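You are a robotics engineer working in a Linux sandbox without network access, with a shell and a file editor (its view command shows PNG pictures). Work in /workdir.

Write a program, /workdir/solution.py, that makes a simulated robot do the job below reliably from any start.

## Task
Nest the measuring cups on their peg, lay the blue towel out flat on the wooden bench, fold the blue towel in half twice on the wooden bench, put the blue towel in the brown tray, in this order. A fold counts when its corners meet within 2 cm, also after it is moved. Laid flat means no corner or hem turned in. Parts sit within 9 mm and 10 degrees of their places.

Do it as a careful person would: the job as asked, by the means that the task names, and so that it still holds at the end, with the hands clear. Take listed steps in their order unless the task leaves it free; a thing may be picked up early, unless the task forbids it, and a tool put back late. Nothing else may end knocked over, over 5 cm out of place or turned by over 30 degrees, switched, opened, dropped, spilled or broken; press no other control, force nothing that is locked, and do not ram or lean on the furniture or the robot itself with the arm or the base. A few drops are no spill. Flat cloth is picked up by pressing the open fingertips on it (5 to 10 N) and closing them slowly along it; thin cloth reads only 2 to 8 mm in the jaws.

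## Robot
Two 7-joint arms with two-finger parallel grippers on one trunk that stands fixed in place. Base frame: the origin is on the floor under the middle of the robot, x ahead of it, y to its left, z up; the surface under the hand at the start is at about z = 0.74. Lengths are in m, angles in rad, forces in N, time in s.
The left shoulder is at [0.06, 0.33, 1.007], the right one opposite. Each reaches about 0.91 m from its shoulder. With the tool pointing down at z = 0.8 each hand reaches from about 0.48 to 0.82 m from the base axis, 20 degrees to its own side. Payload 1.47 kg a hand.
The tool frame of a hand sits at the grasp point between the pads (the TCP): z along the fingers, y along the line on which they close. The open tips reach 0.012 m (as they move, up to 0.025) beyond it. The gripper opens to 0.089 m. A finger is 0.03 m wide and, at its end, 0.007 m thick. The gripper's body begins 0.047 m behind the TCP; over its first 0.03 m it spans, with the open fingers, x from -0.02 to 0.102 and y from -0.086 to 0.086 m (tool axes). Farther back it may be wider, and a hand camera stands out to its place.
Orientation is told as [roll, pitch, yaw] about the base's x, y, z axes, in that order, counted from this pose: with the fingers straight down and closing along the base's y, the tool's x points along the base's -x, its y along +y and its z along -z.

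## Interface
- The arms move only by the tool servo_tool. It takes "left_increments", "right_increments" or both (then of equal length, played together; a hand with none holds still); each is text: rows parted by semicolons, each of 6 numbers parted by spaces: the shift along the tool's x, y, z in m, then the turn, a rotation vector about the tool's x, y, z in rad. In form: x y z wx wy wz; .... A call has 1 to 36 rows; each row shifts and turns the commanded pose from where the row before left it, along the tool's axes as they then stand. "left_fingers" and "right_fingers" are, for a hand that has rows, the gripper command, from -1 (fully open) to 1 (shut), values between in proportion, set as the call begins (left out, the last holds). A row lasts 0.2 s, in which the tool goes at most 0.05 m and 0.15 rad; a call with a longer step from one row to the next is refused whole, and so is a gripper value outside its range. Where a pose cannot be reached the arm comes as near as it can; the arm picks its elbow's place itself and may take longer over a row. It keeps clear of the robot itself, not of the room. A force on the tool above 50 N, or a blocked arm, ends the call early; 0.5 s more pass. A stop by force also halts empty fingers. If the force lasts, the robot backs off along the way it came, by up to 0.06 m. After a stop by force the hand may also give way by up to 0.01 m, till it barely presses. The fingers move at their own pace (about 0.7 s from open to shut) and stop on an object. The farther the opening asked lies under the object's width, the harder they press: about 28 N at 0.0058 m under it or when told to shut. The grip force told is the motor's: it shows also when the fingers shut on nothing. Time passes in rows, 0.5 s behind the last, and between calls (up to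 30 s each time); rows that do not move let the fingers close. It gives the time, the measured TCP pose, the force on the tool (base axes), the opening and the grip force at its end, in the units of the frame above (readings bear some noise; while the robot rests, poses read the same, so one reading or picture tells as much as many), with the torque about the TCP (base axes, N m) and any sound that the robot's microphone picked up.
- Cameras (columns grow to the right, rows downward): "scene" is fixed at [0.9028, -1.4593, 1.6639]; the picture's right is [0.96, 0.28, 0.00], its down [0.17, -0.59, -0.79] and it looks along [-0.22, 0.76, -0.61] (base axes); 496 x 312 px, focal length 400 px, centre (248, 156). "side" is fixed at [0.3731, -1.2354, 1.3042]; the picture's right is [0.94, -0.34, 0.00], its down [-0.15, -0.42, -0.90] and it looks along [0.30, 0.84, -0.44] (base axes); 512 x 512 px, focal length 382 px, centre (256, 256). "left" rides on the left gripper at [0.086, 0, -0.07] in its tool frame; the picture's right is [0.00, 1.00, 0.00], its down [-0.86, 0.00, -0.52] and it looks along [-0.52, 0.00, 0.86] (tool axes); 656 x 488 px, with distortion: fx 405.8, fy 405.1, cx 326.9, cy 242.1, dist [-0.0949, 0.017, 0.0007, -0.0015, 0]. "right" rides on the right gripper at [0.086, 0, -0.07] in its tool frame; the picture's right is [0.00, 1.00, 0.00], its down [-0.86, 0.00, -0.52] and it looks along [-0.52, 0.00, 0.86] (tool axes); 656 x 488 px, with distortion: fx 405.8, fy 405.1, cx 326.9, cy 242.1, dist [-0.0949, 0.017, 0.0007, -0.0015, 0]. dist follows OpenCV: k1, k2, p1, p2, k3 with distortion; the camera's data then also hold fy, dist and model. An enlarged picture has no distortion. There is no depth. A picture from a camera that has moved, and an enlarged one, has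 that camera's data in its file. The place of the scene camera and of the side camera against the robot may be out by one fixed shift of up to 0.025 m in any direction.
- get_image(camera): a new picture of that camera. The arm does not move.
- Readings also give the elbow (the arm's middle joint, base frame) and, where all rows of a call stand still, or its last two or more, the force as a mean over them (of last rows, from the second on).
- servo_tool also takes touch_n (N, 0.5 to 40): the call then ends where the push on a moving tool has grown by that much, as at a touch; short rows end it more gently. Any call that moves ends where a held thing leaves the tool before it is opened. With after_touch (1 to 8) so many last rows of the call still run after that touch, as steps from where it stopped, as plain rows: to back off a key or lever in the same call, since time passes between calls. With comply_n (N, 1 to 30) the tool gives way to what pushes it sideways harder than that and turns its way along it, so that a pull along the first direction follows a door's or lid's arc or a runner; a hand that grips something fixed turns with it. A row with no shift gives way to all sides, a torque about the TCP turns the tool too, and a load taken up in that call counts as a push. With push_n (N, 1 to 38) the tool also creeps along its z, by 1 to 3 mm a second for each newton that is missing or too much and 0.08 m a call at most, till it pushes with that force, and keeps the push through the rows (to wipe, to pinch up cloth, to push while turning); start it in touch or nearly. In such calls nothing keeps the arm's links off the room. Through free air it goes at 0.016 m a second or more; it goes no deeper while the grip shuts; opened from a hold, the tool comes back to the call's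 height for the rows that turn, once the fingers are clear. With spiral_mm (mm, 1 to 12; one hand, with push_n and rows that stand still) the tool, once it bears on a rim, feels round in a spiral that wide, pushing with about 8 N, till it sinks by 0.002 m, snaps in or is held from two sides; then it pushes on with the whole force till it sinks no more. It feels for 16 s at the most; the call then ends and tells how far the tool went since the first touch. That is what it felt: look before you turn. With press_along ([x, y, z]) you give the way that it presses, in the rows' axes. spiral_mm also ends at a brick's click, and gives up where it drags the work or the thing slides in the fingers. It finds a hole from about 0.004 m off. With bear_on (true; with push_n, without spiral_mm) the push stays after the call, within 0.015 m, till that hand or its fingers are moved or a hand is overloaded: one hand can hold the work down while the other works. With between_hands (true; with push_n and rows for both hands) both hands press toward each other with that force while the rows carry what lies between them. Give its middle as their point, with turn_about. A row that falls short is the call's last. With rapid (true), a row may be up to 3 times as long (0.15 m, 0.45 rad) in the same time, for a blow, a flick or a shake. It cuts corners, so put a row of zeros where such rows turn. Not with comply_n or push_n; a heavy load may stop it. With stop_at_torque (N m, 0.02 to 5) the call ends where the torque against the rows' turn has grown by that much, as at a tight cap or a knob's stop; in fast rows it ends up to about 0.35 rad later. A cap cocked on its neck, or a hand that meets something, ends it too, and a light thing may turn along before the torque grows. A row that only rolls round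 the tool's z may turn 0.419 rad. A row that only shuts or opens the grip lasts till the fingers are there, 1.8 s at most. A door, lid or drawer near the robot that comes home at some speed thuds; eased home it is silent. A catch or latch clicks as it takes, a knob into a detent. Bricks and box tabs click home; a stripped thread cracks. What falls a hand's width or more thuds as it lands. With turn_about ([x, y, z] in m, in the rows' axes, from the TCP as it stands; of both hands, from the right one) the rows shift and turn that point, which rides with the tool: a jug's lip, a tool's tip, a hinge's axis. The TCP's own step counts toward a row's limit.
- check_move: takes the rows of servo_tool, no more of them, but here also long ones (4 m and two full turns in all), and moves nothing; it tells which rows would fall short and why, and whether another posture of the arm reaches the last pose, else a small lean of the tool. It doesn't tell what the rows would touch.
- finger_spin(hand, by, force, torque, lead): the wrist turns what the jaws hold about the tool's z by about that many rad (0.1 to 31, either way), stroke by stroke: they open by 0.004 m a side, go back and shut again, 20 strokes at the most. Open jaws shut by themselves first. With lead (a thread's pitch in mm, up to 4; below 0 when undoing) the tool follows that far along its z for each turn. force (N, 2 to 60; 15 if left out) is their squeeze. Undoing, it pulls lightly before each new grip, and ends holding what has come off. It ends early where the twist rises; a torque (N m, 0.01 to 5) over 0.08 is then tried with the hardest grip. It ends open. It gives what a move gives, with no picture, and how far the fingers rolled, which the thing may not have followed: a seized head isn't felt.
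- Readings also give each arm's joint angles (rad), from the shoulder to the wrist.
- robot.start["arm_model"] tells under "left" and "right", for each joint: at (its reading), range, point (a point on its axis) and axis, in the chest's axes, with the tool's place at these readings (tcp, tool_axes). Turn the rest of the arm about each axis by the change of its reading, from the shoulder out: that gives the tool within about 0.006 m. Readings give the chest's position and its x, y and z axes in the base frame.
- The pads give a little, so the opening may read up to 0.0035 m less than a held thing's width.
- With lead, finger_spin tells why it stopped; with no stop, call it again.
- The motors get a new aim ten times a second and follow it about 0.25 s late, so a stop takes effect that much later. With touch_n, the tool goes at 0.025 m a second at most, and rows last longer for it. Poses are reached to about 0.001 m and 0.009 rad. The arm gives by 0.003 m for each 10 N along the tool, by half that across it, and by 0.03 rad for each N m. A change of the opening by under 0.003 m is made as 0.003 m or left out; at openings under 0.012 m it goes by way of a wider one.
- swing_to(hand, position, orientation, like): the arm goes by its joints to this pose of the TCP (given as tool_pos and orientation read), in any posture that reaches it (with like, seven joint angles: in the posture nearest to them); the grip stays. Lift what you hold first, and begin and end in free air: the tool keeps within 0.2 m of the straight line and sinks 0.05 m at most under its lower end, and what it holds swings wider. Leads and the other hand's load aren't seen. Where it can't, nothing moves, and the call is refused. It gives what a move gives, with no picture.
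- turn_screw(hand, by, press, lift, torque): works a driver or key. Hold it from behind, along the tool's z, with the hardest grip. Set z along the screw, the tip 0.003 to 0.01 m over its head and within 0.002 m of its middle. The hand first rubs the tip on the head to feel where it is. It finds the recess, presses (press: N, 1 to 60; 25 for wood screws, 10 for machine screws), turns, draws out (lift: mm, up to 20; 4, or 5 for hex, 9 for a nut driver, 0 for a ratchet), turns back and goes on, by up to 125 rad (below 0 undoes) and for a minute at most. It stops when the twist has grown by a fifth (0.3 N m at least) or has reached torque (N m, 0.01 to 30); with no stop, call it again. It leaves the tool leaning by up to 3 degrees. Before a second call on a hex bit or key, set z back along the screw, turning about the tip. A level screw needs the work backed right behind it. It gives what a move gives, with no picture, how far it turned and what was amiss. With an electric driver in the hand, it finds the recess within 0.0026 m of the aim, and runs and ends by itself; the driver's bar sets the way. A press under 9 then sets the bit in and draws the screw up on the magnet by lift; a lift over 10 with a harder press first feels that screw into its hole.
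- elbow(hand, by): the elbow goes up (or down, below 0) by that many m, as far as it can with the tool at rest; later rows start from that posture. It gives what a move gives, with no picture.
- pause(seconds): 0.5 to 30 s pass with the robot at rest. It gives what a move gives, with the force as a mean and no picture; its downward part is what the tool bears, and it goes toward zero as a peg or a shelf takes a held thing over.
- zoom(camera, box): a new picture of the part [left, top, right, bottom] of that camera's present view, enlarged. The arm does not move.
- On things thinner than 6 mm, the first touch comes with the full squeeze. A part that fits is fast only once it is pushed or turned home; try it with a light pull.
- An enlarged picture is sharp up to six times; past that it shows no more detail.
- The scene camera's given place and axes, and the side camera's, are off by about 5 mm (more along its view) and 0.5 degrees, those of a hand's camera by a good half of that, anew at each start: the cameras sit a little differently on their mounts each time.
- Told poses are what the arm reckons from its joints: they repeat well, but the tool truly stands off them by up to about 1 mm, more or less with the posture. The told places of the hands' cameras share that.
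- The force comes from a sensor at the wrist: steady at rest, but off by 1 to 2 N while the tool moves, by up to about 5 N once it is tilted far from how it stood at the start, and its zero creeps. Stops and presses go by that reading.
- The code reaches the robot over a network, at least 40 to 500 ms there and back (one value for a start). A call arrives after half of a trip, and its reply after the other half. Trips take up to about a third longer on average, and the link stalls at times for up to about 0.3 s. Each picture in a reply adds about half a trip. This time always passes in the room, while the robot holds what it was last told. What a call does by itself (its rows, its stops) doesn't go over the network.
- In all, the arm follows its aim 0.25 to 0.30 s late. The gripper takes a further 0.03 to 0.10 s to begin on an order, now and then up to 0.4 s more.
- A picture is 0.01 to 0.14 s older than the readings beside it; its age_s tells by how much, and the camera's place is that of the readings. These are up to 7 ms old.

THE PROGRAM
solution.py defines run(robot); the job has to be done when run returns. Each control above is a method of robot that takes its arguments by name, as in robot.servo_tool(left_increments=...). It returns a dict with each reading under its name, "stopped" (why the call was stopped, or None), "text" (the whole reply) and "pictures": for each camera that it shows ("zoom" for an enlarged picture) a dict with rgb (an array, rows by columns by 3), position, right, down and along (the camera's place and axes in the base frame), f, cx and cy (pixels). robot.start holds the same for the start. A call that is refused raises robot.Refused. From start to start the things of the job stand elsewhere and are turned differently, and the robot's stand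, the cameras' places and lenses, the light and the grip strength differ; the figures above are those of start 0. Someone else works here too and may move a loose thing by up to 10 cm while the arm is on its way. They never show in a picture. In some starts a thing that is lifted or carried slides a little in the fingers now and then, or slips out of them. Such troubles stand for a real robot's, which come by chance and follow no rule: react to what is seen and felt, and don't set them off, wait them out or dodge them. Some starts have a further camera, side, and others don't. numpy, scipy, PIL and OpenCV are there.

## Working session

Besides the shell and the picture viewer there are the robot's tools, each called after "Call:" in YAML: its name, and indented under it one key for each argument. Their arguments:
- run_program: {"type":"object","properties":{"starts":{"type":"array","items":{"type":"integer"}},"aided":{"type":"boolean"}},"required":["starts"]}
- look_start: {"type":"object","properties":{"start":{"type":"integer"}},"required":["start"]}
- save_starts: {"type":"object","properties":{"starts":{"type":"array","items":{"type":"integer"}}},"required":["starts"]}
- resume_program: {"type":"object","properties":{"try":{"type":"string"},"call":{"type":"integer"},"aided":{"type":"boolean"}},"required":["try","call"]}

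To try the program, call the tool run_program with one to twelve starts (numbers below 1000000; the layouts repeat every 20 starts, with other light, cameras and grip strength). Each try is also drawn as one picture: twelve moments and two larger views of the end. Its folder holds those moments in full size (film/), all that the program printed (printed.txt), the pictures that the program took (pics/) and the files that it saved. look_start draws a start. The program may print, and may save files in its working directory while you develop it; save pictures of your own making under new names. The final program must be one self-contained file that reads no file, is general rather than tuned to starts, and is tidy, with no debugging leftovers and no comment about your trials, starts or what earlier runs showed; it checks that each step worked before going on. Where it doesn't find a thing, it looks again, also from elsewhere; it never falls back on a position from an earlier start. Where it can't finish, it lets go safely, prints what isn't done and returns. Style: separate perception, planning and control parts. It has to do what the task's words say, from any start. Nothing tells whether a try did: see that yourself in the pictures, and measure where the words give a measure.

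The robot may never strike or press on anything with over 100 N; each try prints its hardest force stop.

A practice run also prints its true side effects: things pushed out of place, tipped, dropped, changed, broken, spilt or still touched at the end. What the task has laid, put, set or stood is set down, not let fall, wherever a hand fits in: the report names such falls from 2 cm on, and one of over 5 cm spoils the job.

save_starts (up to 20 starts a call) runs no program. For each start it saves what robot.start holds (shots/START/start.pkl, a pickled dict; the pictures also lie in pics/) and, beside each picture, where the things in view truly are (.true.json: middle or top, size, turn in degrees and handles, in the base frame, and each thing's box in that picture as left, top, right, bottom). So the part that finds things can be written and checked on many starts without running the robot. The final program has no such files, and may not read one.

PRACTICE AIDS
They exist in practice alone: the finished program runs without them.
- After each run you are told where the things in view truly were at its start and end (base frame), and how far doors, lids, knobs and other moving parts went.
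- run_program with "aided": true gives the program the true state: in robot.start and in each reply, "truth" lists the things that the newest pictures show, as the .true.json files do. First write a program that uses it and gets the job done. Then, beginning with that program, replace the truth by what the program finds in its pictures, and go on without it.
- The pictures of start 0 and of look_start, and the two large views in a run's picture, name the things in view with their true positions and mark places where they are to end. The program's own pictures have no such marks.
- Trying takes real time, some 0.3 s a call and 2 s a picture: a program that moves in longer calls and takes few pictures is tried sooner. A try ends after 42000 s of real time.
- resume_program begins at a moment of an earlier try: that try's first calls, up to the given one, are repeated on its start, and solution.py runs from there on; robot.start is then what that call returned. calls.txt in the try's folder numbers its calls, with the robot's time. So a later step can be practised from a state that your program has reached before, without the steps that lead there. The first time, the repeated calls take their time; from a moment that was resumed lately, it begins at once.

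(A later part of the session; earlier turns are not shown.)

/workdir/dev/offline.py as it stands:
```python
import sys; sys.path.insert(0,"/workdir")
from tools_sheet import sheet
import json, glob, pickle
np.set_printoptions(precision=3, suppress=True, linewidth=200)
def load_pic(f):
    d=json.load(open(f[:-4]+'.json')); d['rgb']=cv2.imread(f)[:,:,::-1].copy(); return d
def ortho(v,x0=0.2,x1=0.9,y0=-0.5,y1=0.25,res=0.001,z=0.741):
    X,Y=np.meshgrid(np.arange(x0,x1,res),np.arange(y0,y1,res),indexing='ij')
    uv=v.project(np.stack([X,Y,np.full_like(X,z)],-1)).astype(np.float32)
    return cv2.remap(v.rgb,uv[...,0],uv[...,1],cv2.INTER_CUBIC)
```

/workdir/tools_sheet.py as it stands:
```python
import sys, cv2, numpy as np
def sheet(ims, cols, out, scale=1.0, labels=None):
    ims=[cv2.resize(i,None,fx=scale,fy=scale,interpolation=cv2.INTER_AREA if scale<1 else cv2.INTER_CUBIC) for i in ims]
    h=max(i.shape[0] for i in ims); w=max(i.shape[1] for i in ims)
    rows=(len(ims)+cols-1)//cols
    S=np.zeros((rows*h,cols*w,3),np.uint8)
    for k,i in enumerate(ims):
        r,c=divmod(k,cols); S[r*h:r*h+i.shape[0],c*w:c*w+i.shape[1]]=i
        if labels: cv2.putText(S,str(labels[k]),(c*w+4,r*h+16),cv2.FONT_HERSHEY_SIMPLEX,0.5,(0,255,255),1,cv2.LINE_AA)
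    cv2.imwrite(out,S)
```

```bash
cd /workdir; cat maps.py; for s in 6 12; do echo == $s; grep -v '^#' runs/030_start$s/log.txt | grep -v TOWEL | sed -e 's/\[\[.*//' -e "s/np.float64//g" -e "s/'inset.*//" | cut -c1-200 | awk 'NR>(S==6?42:0)' S=$s; done
```

```text
import sys,glob,re
from tools_sheet import *
# usage: maps.py run cols scale [filter] [starts]
run,cols,scale=sys.argv[1:4]; flt=sys.argv[4] if sys.argv[4:] else ''; ims=[];lab=[]
for d in sorted(glob.glob(f'runs/{run}_*'),key=lambda d:int(re.search(r'start(\d+)',d).group(1))):
    s=re.search(r'start(\d+)',d).group(1)
    if sys.argv[5:] and s not in sys.argv[5:]: continue
    act=''
    for line in open(d+'/log.txt'):
        if line.startswith('ACTION'): act=' '.join(line.split()[1:3])
        if line.startswith('LOOK'):
            n=int(line.split()[1]); key=act+' | '+line
            if re.search(flt,key): ims.append(cv2.imread(f'{d}/map_{n:02d}.png')); lab.append(f'{s}/{n} {act}')
import os
if os.path.exists('tmp/a.png'): os.remove('tmp/a.png')
print(len(ims)); sheet(ims[:36],int(cols),'tmp/a.png',float(scale),lab)
== 6
ACTION tip (0.0, 'right', 1, 'None gap0 true#2 err [-1. -2.] z0.745')
  PINCH {'right': 0.002}
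  SPAN 0.367 of 0.53 [ 0.5 -2.2 -0.7] [-0.4  1.9  0. ]
LOOK 13 call 150 t=350 held {'left': 'white'} area 0.649 open 0.63 [] 
ACTION neighbour None
LOOK 14 call 154 t=358 held {} area 0.682 open 0.66 [('0.97', 'blue gap3 true#2 err [-1. -1.] z0.741')] 
ACTION single (0.97, 'right', -1, 'blue gap3 true#2 err [-1. -1.] z0.741')
  PINCH {'right': 0.002}
LOOK 15 call 165 t=387 held {'right': 'blue'} area 0.316 open 0.24 [] 
ACTION neighbour None
ACTION tip (0.0, 'left', 1, 'None gap0 true#0 err [-2. -5.] z0.745')
  PINCH {'left': 0.0027}
  SPAN 0.475 of 0.53 [-0.1 -2.5 -0.2] [-0.5  2.   0.1]
LOOK 16 call 179 t=425 held {'right': 'blue'} area 0.269 open 0.33 [] 
ACTION neighbour None
LOOK 17 call 185 t=437 held {} area 0.341 open 0.34 [('0.96', 'white gap11 true#0 err [ 4. 12.] z0.754')] 
ACTION single (0.96, 'left', 1, 'white gap11 true#0 err [ 4. 12.] z0.754')
  PINCH {'left': 0.0071}
LOOK 18 call 196 t=466 held {'left': 'white'} area 0.254 open 0.34 [] 
ACTION neighbour None
ACTION tip (0.0, 'right', -1, 'None gap0 true#2 err [-5. 15.] z0.754')
  PINCH {'right': 0.0048}
  SPAN 0.53 of 0.53 [ 0.1 -0.3 -1. ] [-0.2 -0.1 -0.3]
LOOK 19 call 210 t=506 held {'left': 'white'} area 0.312 open 0.32 [] 
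ACTION neighbour None
LOOK 20 call 216 t=518 held {} area 0.310 open 0.32 [] 
ACTION single (0.0, 'right', 1, 'None gap0 true#2 err [-5.  3.] z0.753')
  PINCH {'right': 0.0024}
LOOK 21 call 227 t=547 held {'right': None} area 0.319 open 0.3 [('0.72', 'white gap7 true#0 err [-5.  1.] z0.741')] 
ACTION tip (0.72, 'left', 1, 'white gap7 true#0 err [-5.  1.] z0.741')
  PINCH {'left': 0.002}
  SPAN 0.509 of 0.53 [ 0.4 -2.8 -0.6] [-0.4  2.3 -0.2]
LOOK 22 call 241 t=583 held {'left': 'white'} area 0.299 open 0.33 [] 
ACTION neighbour None
LOOK 23 call 247 t=592 held {} area 0.348 open 0.35 [] 
ACTION single (0.0, 'right', 1, 'None gap0 true#3 err [ 0. -1.] z0.741')
  PINCH {'right': 0.002}
LOOK 24 call 258 t=618 held {'right': None} area 0.397 open 0.37 [] 
ACTION tip (0.0, 'left', 1, 'None gap0 true#1 err [-3.  7.] z0.741')
  PINCH {'left': 0.0032}
  SPAN 0.496 of 0.53 [ 0.1 -2.2 -0.8] [-0.6  2.1 -0.3]
LOOK 25 call 274 t=656 held {'left': None} area 0.348 open 0.34 [('0.99', 'white gap9 true#0 err [-7.  2.] z0.750')] 
ACTION neighbour None
LOOK 26 call 280 t=666 held {} area 0.359 open 0.35 [('0.99', 'white gap8 true#0 err [-8.  2.] z0.750')] 
== 12
SCENE edge 0.216 lane -0.093 [ 0.525 -0.093] 0.0
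LOOK 1 call 13 t=22 held {} area 0.303 open 0.3 [] 
ACTION single (0.0, 'left', 1, 'None gap0 true#3 err [ 32. -16.] z0.741')
  PINCH {'left': 0.0027}
LOOK 2 call 24 t=49 held {'left': None} area 0.237 open 0.22 [('0.81', 'blue gap11 true#1 err [ 21. -64.] z0.742')] 
ACTION tip (0.0, 'right', 1, 'None gap0 true#1 err [  1. -49.] z0.742')
  PINCH {'right': 0.002}
  SPAN 0.402 of 0.53 [-0.5 -2.5 -0.1] [ 0.1  2.2 -0.4]
LOOK 3 call 38 t=75 held {'right': None} area 0.586 open 0.58 [('0.92', 'white gap2 true#0 err [ 0. -1.] z0.741')] 
ACTION neighbour None
LOOK 4 call 42 t=82 held {} area 0.603 open 0.59 [('0.99', 'white gap2 true#0 err [-2. -2.] z0.741'), ('0.93', 'white gap1 true#3 err [-2. -4.] z0.741')] 
ACTION pair [('left', -1, 'white gap1 true#3 err [-2. -4.] z0.741'), ('right', 1, 'white gap2 true#0 err [-2. -2.] z0.741')]
  PINCH {'left': 0.0027, 'right': 0.002}
  SPREAD faces [(1.0), (1.0)] {'slant': 0.7853981633974483, 'depth': 0.04, 
  SPAN 0.29 of 0.331 [-0.3 -0.4 -0.5] [-0.1  0.6 -0.1]
LOOK 5 call 60 t=118 held {} area 0.999 open 0.99 [('0.99', 'blue gap3 true#2 err [-4.  1.] z0.746'), ('0.97', 'blue gap3 true#1 err [-6. -4.] z0.743'), ('0.98', 'white gap8 true#0 err [ -5. -10.] z0.
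  QUAD sides [0.456 0.337 0.453 0.33 ] gaps [ 2. 15.  7.  3.] len [452 457 455 455 455 457 453 455 451 455] wid [332 332 330 330 334 334 334 336 336 336]
RESULT {'slant': 0.7853981633974483, 'depth': 0.04, 
ACTION pair [('left', 1, 'any gap2 true#2 err [ 1. -4.] z0.746'), ('right', 1, 'any gap3 true#1 err [-0. -1.] z0.743')]
  PINCH {'left': 0.002, 'right': 0.0016}
  SPREAD faces [(-1.0), (-1.0)] {'slant': 0.7853981633974483, 'depth': 0.03, 
  SPAN 0.317 of 0.331 [-0.4 -0.1 -0.4] [-0.1 -0.3  0.3]
LOOK 6 call 78 t=153 held {} area 1.007 open 1.0 [('0.99', 'blue gap3 true#2 err [8. 3.] z0.761'), ('0.97', 'blue gap3 true#1 err [-3. -6.] z0.746'), ('1.00', 'white gap7 true#3 err [-5.  2.] z0.741')
  QUAD sides [0.454 0.34  0.455 0.33 ] gaps [2. 6. 6. 3.] len [456 454 452 454 455 454 454 456 454 456] wid [334 332 332 332 336 334 338 336 338 341]
RESULT {'slant': 0.7853981633974483, 'depth': 0.03, 
ACTION pair [('left', 1, 'any gap6 true#3 err [-4.  2.] z0.741'), ('right', -1, 'any gap6 true#0 err [-6. -8.] z0.743')]
  PINCH {'left': 0.002, 'right': 0.002}
  SPREAD faces [(1.0), (1.0)] {'slant': 1.5707963267948966, 'depth': 0.035, 
  SPAN 0.308 of 0.331 [-0.7 -1.9 -0.6] [0.  1.7 0.4]
LOOK 7 call 96 t=193 held {} area 0.939 open 0.93 [('0.98', 'blue gap2 true#2 err [2. 0.] z0.753'), ('0.97', 'blue gap2 true#1 err [-2. -4.] z0.745'), ('0.97', 'white gap6 true#0 err [-6. -5.] z0.742'
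  QUAD sides [0.39  0.338 0.458 0.34 ] gaps [ 1.  5. 23. 10.] len [400 404 407 412 420 426 434 442 446 450] wid [334 338 337 337 339 340 342 336 336 338]
RESULT {'slant': 1.5707963267948966, 'depth': 0.035, 
ACTION pair [('left', 1, 'any gap1 true#2 err [ 1. -1.] z0.753'), ('right', 1, 'any gap10 true#1 err [ -1. -13.] z0.745')]
  PINCH {'left': 0.0023, 'right': 0.0027}
  SPREAD faces [(-1.0), (-1.0)] {'slant': 0, 'depth': 0.04, 
  SPAN 0.306 of 0.331 [-0.6 -2.2  0.2] [0.2 1.1 0.5]
LOOK 8 call 114 t=231 held {} area 1.005 open 1.0 [('0.98', 'blue gap5 true#1 err [ -3. -12.] z0.751'), ('0.97', 'white gap6 true#0 err [-4. -6.] z0.742'), ('1.00', 'white gap21 true#3 err [-19.  22.]
  QUAD sides [0.448 0.338 0.458 0.335] gaps [ 1. 18.  8.  7.] len [443 448 452 452 452 454 456 456 456 457] wid [332 336 336 336 338 334 338 334 336 342]
RESULT {'slant': 0, 'depth': 0.04, 
ACTION pressdrag
LOOK 9 call 121 t=248 held {} area 1.014 open 1.0 [('0.98', 'blue gap3 true#2 err [3. 3.] z0.754'), ('0.98', 'white gap5 true#0 err [-5. -6.] z0.742'), ('0.97', 'blue gap6 true#1 err [ -1. -12.] z0.75
  QUAD sides [0.457 0.338 0.456 0.336] gaps [ 4. 18.  6.  6.] len [457 457 457 455 455 455 455 457 455 457] wid [336 339 337 337 339 335 337 335 337 341]
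RESULT drag flat False look 9
ACTION pair [('left', 1, 'any gap18 true#3 err [-22.  17.] z0.741'), ('right', 1, 'any gap6 true#0 err [-6. -7.] z0.742')]
  PINCH {'left': 0.0023, 'right': 0.0016}
  SPREAD faces [(1.0), (1.0)] {'slant': 0.7853981633974483, 'depth': 0.045, 
  SPAN 0.298 of 0.331 [-0.3 -1.9 -0.1] [-0.1  1.   0.7]
LOOK 10 call 139 t=283 held {} area 1.002 open 0.99 [('0.97', 'blue gap3 true#2 err [3. 1.] z0.753'), ('0.97', 'white gap4 true#0 err [-6. -9.] z0.753'), ('0.97', 'blue gap5 true#1 err [ -1. -11.] z0.
  QUAD sides [0.45  0.337 0.454 0.337] gaps [ 4. 24.  4.  6.] len [449 451 451 449 451 453 453 453 453 453] wid [336 337 336 336 338 335 336 336 336 338]
RESULT {'slant': 0.7853981633974483, 'depth': 0.045, 
ACTION pair [('left', 1, 'any gap4 true#2 err [5. 1.] z0.753'), ('right', 1, 'any gap6 true#1 err [  1. -11.] z0.751')]
  PINCH {'left': 0.002, 'right': 0.0023}
  SPREAD faces [(-1.0), (-1.0)] {'slant': 0.7853981633974483, 'depth': 0.04, 
  SPAN 0.295 of 0.331 [-0.5 -2.7  0.4] [0.5 2.  0.5]
LOOK 11 call 158 t=318 held {} area 1.006 open 0.99 [('0.98', 'blue gap4 true#2 err [0. 2.] z0.746'), ('0.98', 'white gap5 true#0 err [-4. -7.] z0.747'), ('0.97', 'blue gap10 true#1 err [  3. -14.] z0
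  QUAD sides [0.455 0.339 0.454 0.334] gaps [ 4. 22.  6. 10.] len [453 454 454 454 454 454 454 452 454 454] wid [334 336 334 334 338 336 336 338 338 340]
RESULT {'slant': 0.7853981633974483, 'depth': 0.04, 
ACTION pressdrag
LOOK 12 call 165 t=334 held {} area 1.012 open 1.0 [('0.98', 'blue gap4 true#2 err [-0.  2.] z0.747'), ('0.97', 'blue gap11 true#1 err [  5. -14.] z0.751'), ('0.89', 'white gap5 true#0 err [-9. -3.] z
  QUAD sides [0.456 0.339 0.455 0.336] gaps [ 4. 20.  6. 11.] len [457 455 455 457 455 457 455 453 455 456] wid [336 338 336 336 338 337 338 338 338 340]
RESULT drag flat False look 12
ACTION pair [('left', 1, 'any gap4 true#2 err [1. 2.] z0.747'), ('right', 1, 'any gap11 true#1 err [  4. -15.] z0.751')]
  PINCH {'left': 0.0027, 'right': 0.0023}
  SPREAD faces [(-1.0), (-1.0)] {'slant': 0, 'depth': 0.04, 
  SPAN 0.302 of 0.331 [-0.2 -2.9 -0.1] [0.  2.6 0.7]
LOOK 13 call 183 t=371 held {} area 0.994 open 0.99 [('0.98', 'white gap4 true#0 err [-3. -7.] z0.743'), ('0.99', 'white gap21 true#3 err [-22.  22.] z0.741')] 
  QUAD sides [0.449 0.339 0.453 0.332] gaps [ 1. 20.  7. 22.] len [443 449 451 453 453 451 453 451 453 445] wid [330 334 334 334 336 334 336 336 338 341]
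RESULT {'slant': 0, 'depth': 0.04, 
ACTION pair [('left', 1, 'any gap1 true#2 err [-2.  3.] z0.752'), ('right', 1, 'any gap22 true#1 err [  3. -23.] z0.743')]
  PINCH {'left': 0.0, 'right': 0.002}
LOOK 14 call 193 t=391 held {} area 1.006 open 1.0 [('0.97', 'blue gap1 true#2 err [-0.  2.] z0.751'), ('0.97', 'white gap5 true#0 err [-5. -7.] z0.743'), ('0.99', 'white gap22 true#3 err [-24.  22.] 
  QUAD sides [0.454 0.341 0.449 0.335] gaps [ 1. 22.  6.  8.] len [452 454 454 452 452 452 448 448 452 452] wid [334 336 336 338 338 336 338 340 339 340]
ACTION single (0.97, 'left', 1, 'blue gap1 true#2 err [-0.  2.] z0.751')
  PINCH {'left': 0.0016}
LOOK 15 call 204 t=420 held {'left': 'blue'} area 0.430 open 0.33 [] 
ACTION neighbour None
ACTION tip (0.0, 'right', 1, 'None gap0 true#0 err [ 0. -3.] z0.743')
  PINCH {'right': 0.0}
LOOK 16 call 213 t=436 held {} area 0.394 open 0.4 [] 
ACTION single (0.0, 'left', 1, 'None gap0 true#2 err [ 1. -6.] z0.743')
  PINCH {'left': 0.0023}
LOOK 17 call 224 t=465 held {'left': None} area 0.439 open 0.35 [('0.97', 'white gap3 true#0 err [-3. -8.] z0.741')] 
ACTION tip (0.97, 'right', 1, 'white gap3 true#0 err [-3. -8.] z0.741')
  PINCH {'right': 0.002}
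  SPAN 0.529 of 0.53 [-0.8 -3.   0.1] [-0.5  1.9  0.3]
LOOK 18 call 238 t=500 held {'right': 'white'} area 0.474 open 0.51 [('0.94', 'blue gap16 true#1 err [-14.  -3.] z0.754'), ('0.99', 'white gap23 true#3 err [-34.  -3.] z0.741')] 
ACTION neighbour (0.99, 'left', 1, 'white gap23 true#3 err [-34.  -3.] z0.741')
  not reached
LOOK 19 call 247 t=524 held {} area 0.568 open 0.57 [('0.98', 'blue gap14 true#1 err [-16.  -3.] z0.754'), ('0.99', 'white gap22 true#3 err [-36.  -6.] z0.741')] 
ACTION single (0.98, 'right', 1, 'blue gap14 true#1 err [-16.  -3.] z0.754')
  PINCH {'right': 0.002}
LOOK 20 call 258 t=550 held {'right': 'blue'} area 0.431 open 0.4 [] 
ACTION neighbour None
ACTION tip (0.0, 'left', 1, 'None gap0 true#3 err [-4. 21.] z0.741')
  PINCH {'left': 0.0023}
  SPAN 0.507 of 0.53 [-0.9 -3.4  0.2] [-1.   2.   0.6]
LOOK 21 call 272 t=585 held {'right': 'blue'} area 0.413 open 0.42 [('0.99', 'white gap5 true#0 err [-3.  2.] z0.748')] 
ACTION neighbour None
LOOK 22 call 276 t=592 held {} area 0.429 open 0.42 [('0.97', 'white gap4 true#0 err [-5. -0.] z0.748')] 
ACTION single (0.97, 'right', 1, 'white gap4 true#0 err [-5. -0.] z0.748')
  PINCH {'right': 0.002}
LOOK 23 call 287 t=619 held {'right': 'white'} area 0.267 open 0.22 [] 
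ACTION neighbour None
ACTION tip (0.0, 'left', 1, 'None gap0 true#2 err [-9. 18.] z0.747')
  PINCH {'left': 0.0027}
  SPAN 0.421 of 0.53 [-1.3 -3.2  0.3] [-1.2  2.1  1. ]
LOOK 24 call 301 t=656 held {'right': 'white'} area 0.563 open 0.57 [] 
ACTION neighbour None
LOOK 25 call 307 t=667 held {} area 0.585 open 0.58 [('0.98', 'blue gap2 true#2 err [-3. -3.] z0.741'), ('0.95', 'blue gap25 true#1 err [88. 65.] z0.743')] 
```

```bash
cd /workdir; python3 maps.py 030 6 0.5 '' 6
```

```text
26
```

View /workdir/tmp/a.png

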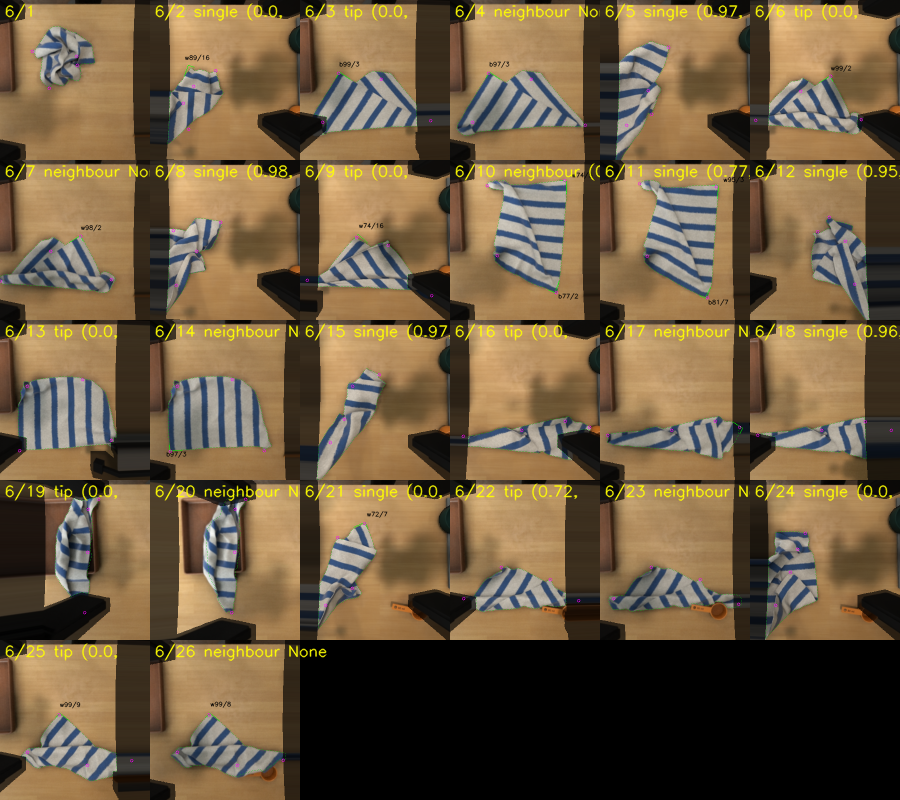

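```bash
cd /workdir; python3 maps.py 030 7 0.55 '' 12; cat dev/zoommap.py dev/wsheet.py; ls -la --time-style=full-iso runs/030_*/map_01.png runs/030_*/log.txt | awk '{print $7,$9}'; which gcc cc g++ clang tcc; python3 -c "import numba" 
```

```text
25
# usage: zoommap.py cols half scale run_start:look[:x:y] ...   (enlarged plan views, no marks but the true corners)
import sys,os,re,ast,glob
os.chdir('/workdir/tmp'); exec(open('/workdir/solution.py').read()); exec(open('/workdir/dev/offline.py').read()); os.chdir('/workdir')
sys.path.insert(0,'/workdir'); from tools_sheet import sheet
def look_file(d,n):
    lines=open(f'runs/{d}/log.txt').read().split('\n'); k=0
    for l in lines:
        if 'get_image' in l: k+=1
        if l.startswith(f'LOOK {n} '): K=np.array(ast.literal_eval(l[l.rindex('[['):])); break
    return sorted(f for f in glob.glob(f'runs/{d}/pics/*.png') if not os.path.basename(f).startswith('000'))[k-1],K
if __name__=='__main__':
    cols,half,px=int(sys.argv[1]),float(sys.argv[2]),int(sys.argv[3]); ims=[];lab=[]
    for a in sys.argv[4:]:
        d,n,*c=a.split(':'); f,K=look_file(d.replace('s','_start'),int(n)); p=load_pic(f); cam=Camera(p,told_pose(p))
        c=np.array(c,float) if len(c)==2 else K[[int(k) for k in c[0]],:2].mean(0) if c else K[:,:2].mean(0)
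        g=Grid(2*half/px,c-half,c+half); im=sample(p['rgb'],cam.project(np.dstack([g.xy,np.full(g.xy.shape[:2],CLOTH_Z)])))[:px,:px,::-1].copy()
        for k,q in enumerate(K): cv2.circle(im,tuple(np.round(g.cells(q)).astype(int)),4,(255,0,255),1); cv2.putText(im,'%d:%d'%(k,round((q[2]-.741)*1000)),tuple(np.round(g.cells(q)).astype(int)+[6,-4]),0,0.4,(0,0,255),1)
        ims.append(im); lab.append(a)
    sheet(ims,cols,'tmp/a.png',1.0,lab)
import sys,glob,os,cv2
sys.path.insert(0,'/workdir'); from tools_sheet import sheet
cam=sys.argv[1]; l,t,r,b=map(int,sys.argv[2].split(':')); ims=[];lab=[]
for d in sys.argv[5:]:
    for f in sorted(glob.glob('/workdir/runs/%s*/pics/*_%s.png'%(d,cam))):
        ims.append(cv2.imread(f)[t:b,l:r]); lab.append(d+' '+os.path.basename(f)[:3])
sheet(ims,int(sys.argv[3]),'/workdir/tmp/a.png',float(sys.argv[4]),lab)
04:07:49.270380306 runs/030_start1/log.txt
03:30:09.280482766 runs/030_start1/map_01.png
04:06:50.341772823 runs/030_start12/log.txt
03:30:08.937780591 runs/030_start12/map_01.png
04:17:33.618727884 runs/030_start5/log.txt
03:30:06.174011654 runs/030_start5/map_01.png
04:10:09.585781227 runs/030_start6/log.txt
03:30:10.043378432 runs/030_start6/map_01.pngwhich: no gcc in (/usr/local/sbin:/usr/local/bin:/usr/sbin:/usr/bin:/sbin:/bin)
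which: no cc in (/usr/local/sbin:/usr/local/bin:/usr/sbin:/usr/bin:/sbin:/bin)
which: no g++ in (/usr/local/sbin:/usr/local/bin:/usr/sbin:/usr/bin:/sbin:/bin)
which: no clang in (/usr/local/sbin:/usr/local/bin:/usr/sbin:/usr/bin:/sbin:/bin)
which: no tcc in (/usr/local/sbin:/usr/local/bin:/usr/sbin:/usr/bin:/sbin:/bin)
Traceback (most recent call last):
  File "<string>", line 1, in <module>
    import numba
ModuleNotFoundError: No module named 'numba'
```

View /workdir/tmp/a.png

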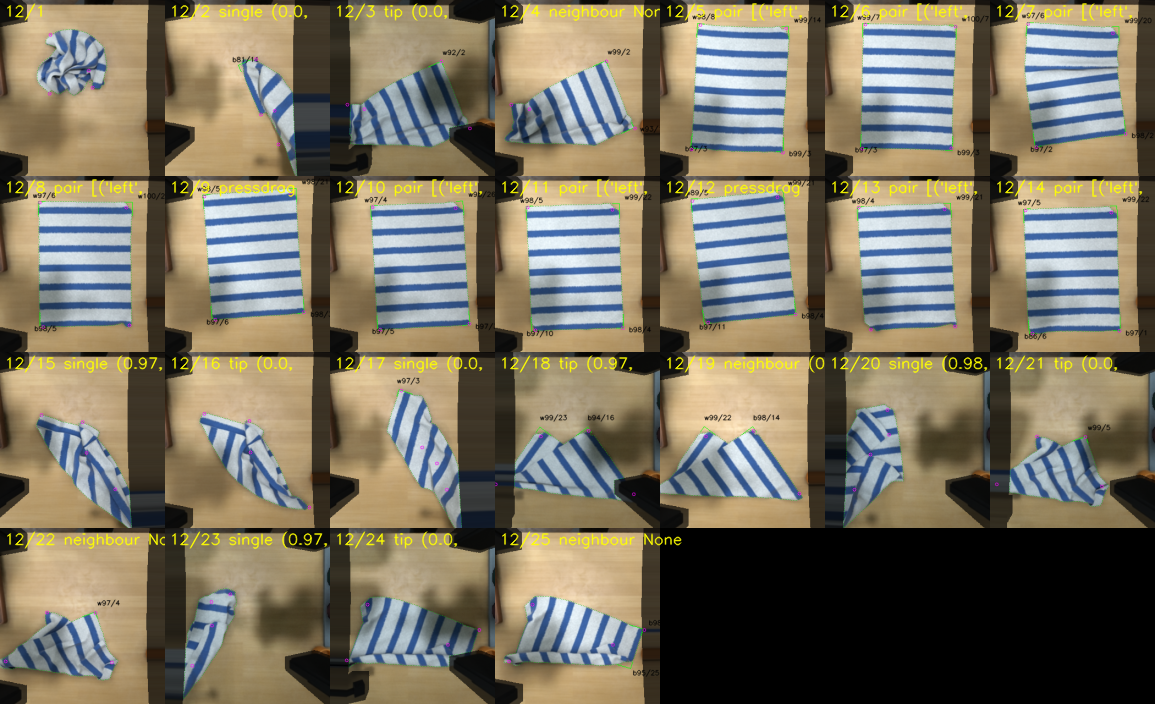

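```bash
cd /workdir; python3 dev/zoommap.py 6 0.05 200 $(for n in 4 5 6 7 8 10; do echo 030s12:$n:3; done) $(for n in 5 6 8 10 11 13; do echo 030s12:$n:1; done) $(for n in 5 6 8 10 11 13; do echo 030s12:$n:0; done) $(for n in 5 6 8 10 11 13; do echo 030s12:$n:2; done)
```

```text
(no output)
```

View /workdir/tmp/a.png

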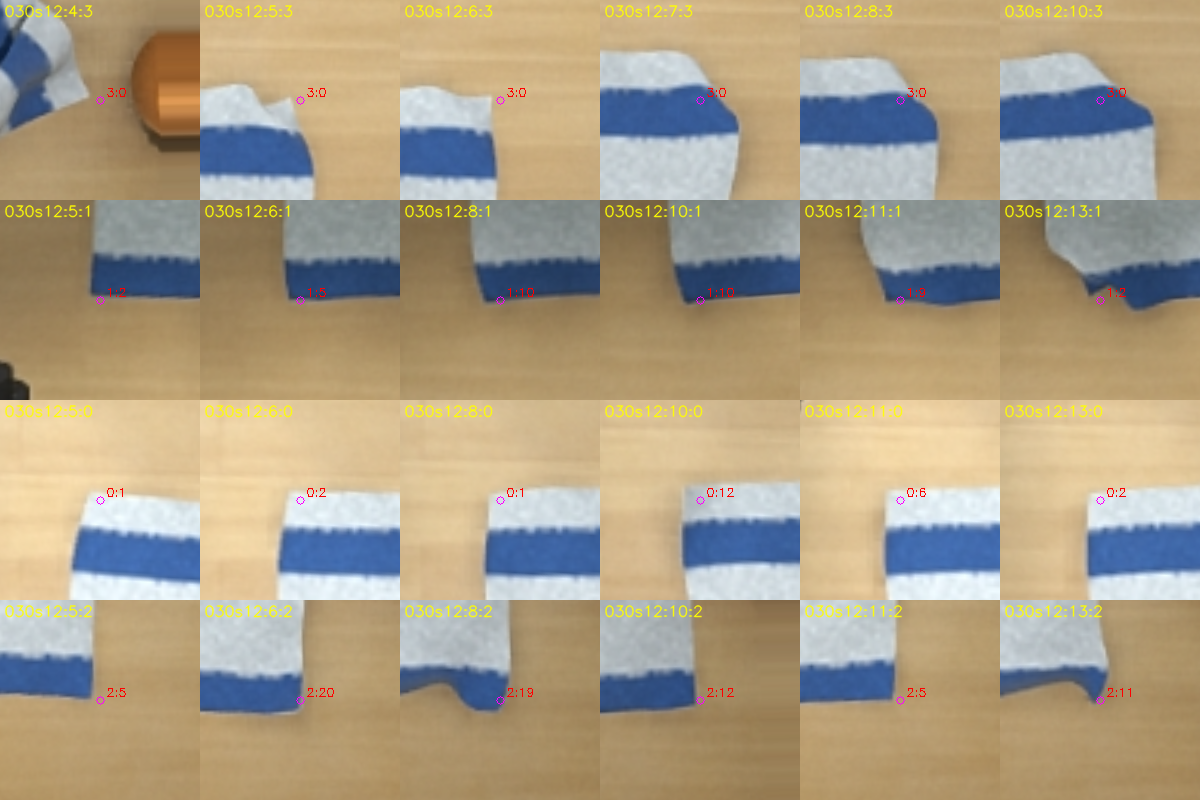

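```bash
cd /workdir; for d in runs/01[7-9]_* runs/02*; do echo "== $d"; grep -v '^#' $d/log.txt | grep -iE 'pinch|ERR|fold|variant' | sed -e 's/\[\[.*//' | cut -c1-150 | head -14; done 2>/dev/null | head -120; sed -n 1,45p dev/proto_fold.py
```

```text
== runs/017_start4
== runs/018_start4
  PINCH True {'left': 0.0025, 'right': 0.0325}
LOOK 1 call 17 t=222 held {} area 0.035 open 0.22 [('0.94', 'blue true#2 err [ 2. -2.] z0.741'), ('0.84', 'blue true#3 err [-48.  44.] z0.741')] 
ERR fold1 pairs [-14.   8. -15.] [-216.  109.    0.] max4 242 top 0.791
  PINCH True {'left': 0.0, 'right': 0.0029}
LOOK 2 call 37 t=259 held {} area 0.037 open 0.25 [('0.81', 'blue true#3 err [-46.  55.] z0.741')] 
ERR fold2 pairs [ -7. -11.   0.] [-291.   12.    0.] max4 291 top 0.789
  PINCH {'right': 0.0}
LOOK 3 call 48 t=279 held {'right': None} area 0.020 open 0.25 [('0.80', 'blue true#3 err [-49.  55.] z0.741')] 
ERR tray pairs [  0. -23.   0.] [-288.    9.   -1.] max4 288 top 0.777
== runs/019_start5
  PINCH True {'left': 0.0023, 'right': 0.0023}
LOOK 1 call 17 t=439 held {} area 0.078 open 0.53 [('0.95', 'blue true#1 err [3. 4.] z0.747'), ('0.82', 'blue true#2 err [ 6. -3.] z0.757'), ('0.80', 
ERR fold1 pairs [-7.  3.  1.] [  8.   7. -15.] max4 335 top 0.758
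  PINCH True {'left': 0.0041, 'right': 0.0041}
LOOK 2 call 40 t=480 held {} area 0.043 open 0.29 [('0.95', 'blue true#2 err [   3. -147.] z0.741'), ('0.80', 'blue true#3 err [-223. -153.] z0.741'),
ERR fold2 pairs [-17.   7.   7.] [-6.  5.  0.] max4 47 top 0.762
  PINCH {'right': 0.002}
LOOK 3 call 56 t=506 held {} area 0.049 open 0.3 [('0.98', 'white true#0 err [1. 5.] z0.748')] 
ERR tray pairs [-63. 170.   1.] [ 34. 161.  -7.] max4 190 top 0.792
== runs/020_start6
  PINCH True {'left': 0.0003, 'right': 0.0027}
LOOK 1 call 17 t=431 held {} area 0.044 open 0.29 [('0.92', 'white true#3 err [ 1. -2.] z0.741'), ('0.81', 'white true#0 err [-2. -5.] z0.746')] 
ERR fold1 pairs [ -5. -53.  -8.] [184. 189.   0.] max4 276 top 0.788
  PINCH True {'left': 0.0, 'right': 0.0032}
LOOK 2 call 41 t=485 held {} area 0.037 open 0.24 [('0.93', 'blue true#2 err [-2. -1.] z0.742'), ('0.73', 'white true#0 err [-1. -2.] z0.741')] 
ERR fold2 pairs [142.  25. -19.] [241. -11.   0.] max4 262 top 0.804
  PINCH {'right': 0.002}
LOOK 3 call 57 t=517 held {} area 0.052 open 0.33 [('0.89', 'white true#2 err [38. 84.] z0.742')] 
ERR tray pairs [-156. -158.  -10.] [  23. -170.    7.] max4 222 top 0.793
== runs/021_start5
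LOOK 1 call 2 t=404 held {} area 0.149 open 0.99 [('0.97', 'white true#3 err [-2. -3.] z0.747'), ('0.95', 'white true#0 err [-3.  4.] z0.741'), ('0.80
ERR start pairs [-446.    5.    0.] [-444.    4.   -9.] max4 551 top 0.759
  PINCH True {'left': 0.0145, 'right': 0.0023}
LOOK 2 call 20 t=434 held {} area 0.074 open 0.49 [('0.80', 'blue true#2 err [-190.   77.] z0.764'), ('0.71', 'blue true#0 err [-186.   72.] z0.751')]
ERR fold1 pairs [-3. 20.  9.] [ 13.   7. -16.] max4 340 top 0.768
  PINCH True {'left': 0.0107, 'right': 0.0041}
LOOK 3 call 38 t=467 held {} area 0.043 open 0.28 [('0.96', 'blue true#1 err [ 56. 122.] z0.743'), ('0.80', 'blue true#2 err [ 4. -2.] z0.755')] 
ERR fold2 pairs [-44. -16.  -2.] [ -9.  21. -14.] max4 48 top 0.769
  PINCH True {'right': 0.0067}
ERR tray pairs [ 34. -54.   0.] [-19.   8.  -9.] max4 92 top 0.791
== runs/022_start5
LOOK 1 call 55 t=529 held {} area 0.072 open 0.47 [('0.97', 'blue true#3 err [ 4. -3.] z0.741'), ('0.80', 'blue true#2 err [-223.   -3.] z0.755'), ('0
ERR end pairs [-13.  17.   8.] [  1.   2. -14.] max4 311 top 0.771
== runs/023_start5
== runs/024_start5
== runs/025_start5
== runs/026_start5
LOOK 1 call 2 t=444 held {} area 0.078 open 0.53 [('0.95', 'blue true#1 err [3. 4.] z0.747'), ('0.81', 'blue true#2 err [ 6. -3.] z0.757'), ('0.80', '
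ERR start pairs [-7.  3.  1.] [  8.   7. -15.] max4 335 top 0.758
  PINCH True {'left': 0.0052, 'right': 0.0052}
LOOK 2 call 22 t=478 held {} area 0.041 open 0.27 [('0.95', 'blue true#1 err [ 59. 139.] z0.741'), ('0.87', 'blue true#2 err [ 6. -3.] z0.755'), ('0.8
ERR fold2 pairs [-12. -13.   0.] [  0.   1. -14.] max4 27 top 0.759
  PINCH True {'right': 0.0023}
ERR tray pairs [-45. 170.  -1.] [  1. 119. -24.] max4 176 top 0.811
== runs/027_start5
LOOK 1 call 2 t=483 held {} area 0.041 open 0.27 [('0.93', 'blue true#1 err [ 57. 140.] z0.741'), ('0.80', 'blue true#3 err [-210.   86.] z0.741'), ('
ERR start pairs [-12. -13.   0.] [  0.   1. -14.] max4 27 top 0.759
  PINCH at [-0.    -0.002  0.002] [-0.054  0.136 -0.011]
  PINCH 0.0041
ERR tray pairs [-12. -14.  -1.] [ -1.   1. -14.] max4 26 top 0.779
== runs/028_start5
LOOK 1 call 2 t=483 held {} area 0.041 open 0.27 [('0.93', 'blue true#1 err [ 57. 140.] z0.741'), ('0.85', 'blue true#1 err [-155.  226.] z0.741'), ('
ERR start pairs [-12. -13.   0.] [  0.   1. -14.] max4 27 top 0.759
  PINCH at [-0.001 -0.001  0.001] [-0.08   0.126 -0.013]
  PINCH 0.0043
ERR tray pairs [26. 17. -3.] [ -1.   7. -23.] max4 34 top 0.771
== runs/029_start5
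LOOK 1 call 2 t=483 held {} area 0.041 open 0.27 [('0.94', 'blue true#1 err [ 59. 139.] z0.741'), ('0.85', 'blue true#2 err [ 3. -4.] z0.755'), ('0.84
ERR start pairs [-12. -13.   0.] [  0.   1. -14.] max4 27 top 0.759
  PINCH start 
  PINCH press 8 
  PINCH press 25 
  PINCH spine 
  PINCH spine 
  PINCH stroke spine 
  PINCH wait 
import json
def params():
    q = json.load(open('/workdir/dev/queue.json')); p = q.get(str(run_no()), {}); log('PARAMS', p); return {**q['default'], **p}
def quad(towel):
    frame = towel.frame(); local = frame.local(towel.outline); lines = []
    for axis, sign in ((0, 1), (1, 1), (0, -1), (1, -1)):
        out, along = sign * local[:, axis], local[:, 1 - axis]
        keep = (np.abs(along) < 0.42 * frame.size[1 - axis]) & (out > 0)
        vx, vy, x, y = cv2.fitLine(towel.outline[keep].astype(np.float32), cv2.DIST_L1, 0, 1e-4, 1e-3).ravel()
        n = normal([vx, vy]); n = n * np.sign(n @ frame.axes[axis] * sign); lines.append((n, n @ [x, y] + 0.001))
    return np.array([np.linalg.solve([a[0], b[0]], [a[1], b[1]]) for a, b in zip(lines, lines[1:] + lines[:1])])  # far-left, near-left, near-right, far-right
def tips_pose(xy, h, camera, lean=(0, 0), opening=0.0):
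    axes = tool_axes(heading(-np.asarray(camera)), lean)
    return Pose(at_height(xy, BENCH_Z + h) - tip_reach(opening) * axes[:, 2], axes)
def gather(hands, spots, opening, push, slide=None, steps=1):
    """spots: hand -> (xy, camera)"""
    arms = hands.arms; ops = {h: opening for h in spots}
    P = {h: tips_pose(xy, 0.0, c, opening=opening) for h, (xy, c) in spots.items()}
    ok = arms.reach({h: P[h].moved(0.11 * UP) if h in P else rest_pose(h) for h in HANDS}, ops)
    arms.follow({h: [p.moved(0.05 * UP), p.moved(0.009 * UP)] for h, p in P.items()}, speed=0.12)
    arms.grip(ops, rows=4, push_n=push)
    for k in range(steps): arms.grip({h: opening * (1 - (k + 1) / steps) for h in P}, rows=4 if k == steps - 1 else 1, push_n=push)
    hands.held.update({h: Pinch(h, Corner(xy, normal(c), c), 1, opening) for h, (xy, c) in spots.items()})
    arms.shift({h: 0.02 * UP for h in P}, speed=0.1)
    log('  PINCH', ok, {h: arms.opening(h) for h in P})
def cam_of(r): return 'side' if 'side' in r.start['pictures'] else 'scene'
def lift_lay(hands, cams, way, tail, half, opening, lean, p):
    """Lays the doubled cloth along way with its tail at this point."""
    arms = hands.arms; r = arms.robot
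    tips = {h: hands.tips(h)[:2] for h in HANDS}; c = (tips['left'] + tips['right']) / 2; span = hands.span() - 0.002
    u = normal(way); u = u * np.sign(u @ (tips['left'] - tips['right']))
    def st(xy, h, ln):
        return {k: next((q for q in (tips_pose(xy + SIDE[k] * u * span / 2, h, u * np.sign(u @ cams[k]), -l * way) for l in np.arange(ln, -0.4, -0.05)) if hands.models[k].strain(q) < 0.95)) for k in HANDS}
    drop = half - opening / 2
    arms.shift({h: (drop - 0.03) * UP for h in HANDS}, speed=0.12)
    run = p['back'] + drop
    path = [st(tail + (a * run - p['back']) * way, h, lean) for a, h in ((0, drop + 0.03), (0.05, drop + 0.01), (0.5, drop - 0.045), (0.85, 0.035), (1, p['low']))]
    log('  clear', np.array([clearance(hands.models, s) for s in path]), path[-1]['right'].axes[:, 2])
    hands.run_through(path[:1], speed=0.12); arms.pause(1); r.towel(cam_of(r))
    hands.run_through(path[1:], speed=p['speed']); r.towel(cam_of(r))
    log('  arrived', [arms.is_at(h, path[-1][h]) for h in HANDS])
    arms.grip({h: p['open'] for h in HANDS}); arms.shift({h: at_height(way * (opening / 2 + 0.01), 0.01) for h in HANDS}, speed=0.08); hands.let_go(opening=p['open'])
def fold1(hands, towel, p):
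    Q = quad(towel); ends = {'left': (Q[0] + Q[1]) / 2, 'right': (Q[2] + Q[3]) / 2}; u = unit(ends['left'] - ends['right'])
    cams = {h: -SIDE[h] * u for h in HANDS}; log('quad', Q.round(3).tolist())
```

```bash
cd /workdir; cat src/40*; cat src/35* | head -60
```

```text
# ----------------------------------------------------------------------------
# Planning: reach
# ----------------------------------------------------------------------------
class Kinematics:
    """Forward and inverse kinematics of one arm, from the model that the robot tells."""

    def __init__(self, start, hand):
        model = start["arm_model"][hand]
        chest = np.array(start["chest position"])
        self.side = SIDE[hand]
        self.zero = np.array(model["at"])
        self.limits = np.array(model["range"])
        self.points = np.array(model["point"]) + chest
        self.axes = np.array([unit(a) for a in model["axis"]])
        self.tool = Pose(np.array(model["tcp"]) + chest, np.array(model["tool_axes"]).T)
        self.shoulder = self.points[0]

    def forward(self, joints):
        """The tool's pose, and each joint's place and axis."""
        rot, shift, points, axes = np.eye(3), np.zeros(3), [], []
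        for point, axis, angle in zip(self.points, self.axes, joints - self.zero):
            points.append(rot @ point + shift)
            axes.append(rot @ axis)
            step = turn(axis * angle)
            shift = shift + rot @ (point - step @ point)
            rot = rot @ step
        return Pose(shift, rot) * self.tool, np.array(points), np.array(axes)

    def balls(self, joints):
        """The middles of a chain of balls that stands for the arm, from the shoulder to the flange."""
        tool, points, _ = self.forward(joints)
        chain = [points[0], points[2], points[3], points[4], points[6] - 0.09 * tool.axes[:, 2], points[6]]
        return np.concatenate([np.linspace(a, b, int(np.linalg.norm(b - a) / 0.05) + 2)[1:]
                               for a, b in zip(chain[:-1], chain[1:])])

    def solve(self, pose, seed):
        joints = np.array(seed, float)
        for _ in range(30):
            tool, points, joint_axes = self.forward(joints)
            error = pose.offset_from(tool) * [1, 1, 1, 0.3, 0.3, 0.3]
            if np.linalg.norm(error) < 5e-4:
                return joints
            jacobian = np.r_[np.cross(joint_axes, tool.place - points).T, 0.3 * joint_axes.T]
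            step = jacobian.T @ np.linalg.solve(jacobian @ jacobian.T + 1e-4 * np.eye(6), error)
            joints = joints + step * min(1.0, 0.4 / np.abs(step).max())
            joints[:6] = np.clip(joints[:6], self.limits[:6, 0] + 0.05, self.limits[:6, 1] - 0.05)
        return None

    def azimuth(self, place):
        return heading(place[:2] - self.shoulder[:2])

    def posture(self, pose):
        """Joint angles with the elbow up and the last joint unwound, or None out of reach."""
        seed = np.array([-self.side * self.azimuth(pose.apply([0, 0, -0.25])), 0.2, 0.0, 1.8, 0.0, 1.2, 0.0])
        seed[6] = -self.side * heading(self.forward(seed)[0].axes.T @ pose.axes[:, 0])
        joints = self.solve(pose, seed)
        if joints is not None:
            joints[6] = wrap(joints[6])
        return joints

    def strain(self, pose):
        """How awkward a pose is: under 1 is well in reach, infinite is out of it."""
        joints = self.posture(pose)
        if joints is None:
            return np.inf
        return max(abs(joints[6]) / 2.75, (1.5 - joints[3]) / 0.85, (joints[3] - 1.5) / 1.54)

    def is_twisted(self, joints):
        """Whether the arm has wound itself far from its natural posture."""
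        return abs(joints[2]) > 1.2 and abs(joints[1]) > 0.25 or abs(joints[0]) > 2.2

    def route(self, joints, start, goal):
        """Poses along the straight way to a goal, turning the way that keeps the wrist off its stop."""
        def along(share):
            return Pose(start.place + share * (goal.place - start.place),
                        turn(share * swing) @ start.axes @ turn([0, 0, share * roll]))

        cross = np.cross(start.axes[:, 2], goal.axes[:, 2])
        swing = unit(cross) * np.arctan2(np.linalg.norm(cross), start.axes[:, 2] @ goal.axes[:, 2])
        roll = heading((turn(swing) @ start.axes).T @ goal.axes[:, 0])
        wrist = joints[6]
        for natural in filter(lambda found: found is not None, (self.posture(along(share)) for share in np.linspace(0, 1, 5))):
            wrist += wrap(natural[6] - wrist)
        roll -= self.side * (wrap(wrist) - wrist)
        return [along(share) for share in np.linspace(0, 1, 7)[1:]]


def viewpoint(axes, target, distance):
    """The pose with these axes from which the hand's camera sees a target clear above the fingers."""
    return Pose(target - distance * axes @ CAMERA.axes @ unit([0, -0.17, 1]) - axes @ CAMERA.place, axes)


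def plan_view(model, target, distance, around=0.0, lean=0.0):
    """A viewpoint with the camera turned so far around from the far side, leaning outward as reach demands."""
    azimuth = model.azimuth(target)
    for tried in np.arange(lean, 1.25, 0.1):
        pose = viewpoint(tool_axes(azimuth + np.pi + around, tried * direction(azimuth)), target, distance)
        if model.strain(pose) < 0.95:
            return pose
    return viewpoint(tool_axes(azimuth + np.pi, 0.4 * direction(azimuth)), target, distance)


def rest_pose(hand):
    return Pose([0.36, 0.40 * SIDE[hand], 1.08], tool_axes(np.pi))


def clearance(models, poses):
    """The gap between the two arms with their hands at these poses."""
    def balls(hand):
        joints = models[hand].posture(poses[hand])
        arm = models[hand].balls(joints) if joints is not None else np.zeros((0, 3))
        return np.r_[np.c_[arm, np.full(len(arm), 0.05)], np.c_[poses[hand].apply(HAND_BALLS[:, :3]), HAND_BALLS[:, 3]]]

    left, right = balls("left")[:, None], balls("right")[None]
    return (np.linalg.norm((left - right)[..., :3], axis=-1) - left[..., 3] - right[..., 3]).min()


def plan_turns(models, joints, now, goals):
    """Steps that take the hands to their goals clear of each other: together, in turn, or by way of their rest."""
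    def least_gap(steps):
        poses, gaps = dict(now), [0.04]
        for step in steps:
            for stage in zip(*(models[hand].route(joints[hand], poses[hand], goal) for hand, goal in step.items())):
                poses.update(zip(step, stage))
                gaps.append(clearance(models, poses))
        return min(gaps)

    in_turn = [{hand: goal} for hand, goal in goals.items()]
    best = (-np.inf, None)
    for steps in ([goals], in_turn, in_turn[::-1], [{hand: rest_pose(hand) for hand in goals}, goals]):
        gap = least_gap(steps)
        if gap > best[0] + 0.005:
            best = gap, steps
        if gap > 0.03:
            break
    return best[1]


# ----------------------------------------------------------------------------
# Perception: the bench from above
# ----------------------------------------------------------------------------
BOARD_SIZE, TRAY_SIZE, TRAY_HEIGHT, TRAY_FLOOR = (0.36, 0.23), (0.29, 0.225), 0.035, 0.006


class Grid:
    """A level map of the bench: rows run along x and columns along y."""

    def __init__(self, step, low=(0.1, -0.8), high=(1.1, 0.75)):
        self.step, self.low = step, np.array(low)
        self.xy = np.dstack(np.meshgrid(*(np.arange(a, b, step) for a, b in zip(low, high)), indexing="ij"))

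    def cells(self, xy):
        """Plane points as (column, row)."""
        return ((np.asarray(xy)[..., :2] - self.low) / self.step)[..., ::-1]

    def points(self, cells):
        return np.asarray(cells, float)[..., ::-1] * self.step + self.low

    def likeness(self, views, z, *colours):
        """For each group of colours, the mean likeness of the cells at this height; then how many views show them."""
        points = np.dstack([self.xy, np.full(self.xy.shape[:2], z)])
        sums, count = np.zeros((len(colours),) + points.shape[:2], np.float32), np.zeros(points.shape[:2], np.float32)
        for view in views:
            pixels = view.project(points)
            shown = view.shows(pixels) & ((points - view.pose.place) @ view.pose.axes[:, 2] > 0.05)
            sums += [sample(view.likeness(*names), pixels) * shown for names in colours]
            count += shown
        return (*(sums / np.maximum(count, 1)), count)


class Rectangle:
    """A rectangle in the plane: its middle, the heading of its first side, and the lengths of both."""

    def __init__(self, middle, angle, size):
        self.middle, self.angle, self.size = np.array(middle[:2], float), float(angle), np.array(size, float)
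        self.axes = np.array([direction(angle), normal(direction(angle))])

    def local(self, points):
        return (np.asarray(points)[..., :2] - self.middle) @ self.axes.T

    def at(self, local):
        return self.middle + np.asarray(local) @ self.axes

    def corners(self):
        return self.at(np.array([[1, 1], [-1, 1], [-1, -1], [1, -1]]) * self.size / 2)

    def border(self):
        return np.linspace(self.corners(), np.roll(self.corners(), 1, 0), 12, endpoint=False).reshape(-1, 2)

    def gap(self, points):
        """How far each point lies outside; below zero inside."""
        beyond = np.abs(self.local(points)) - self.size / 2
        return np.linalg.norm(np.maximum(beyond, 0), axis=-1) + np.minimum(beyond.max(-1), 0)


def best_rectangle(grid, worth, size, angles):
```

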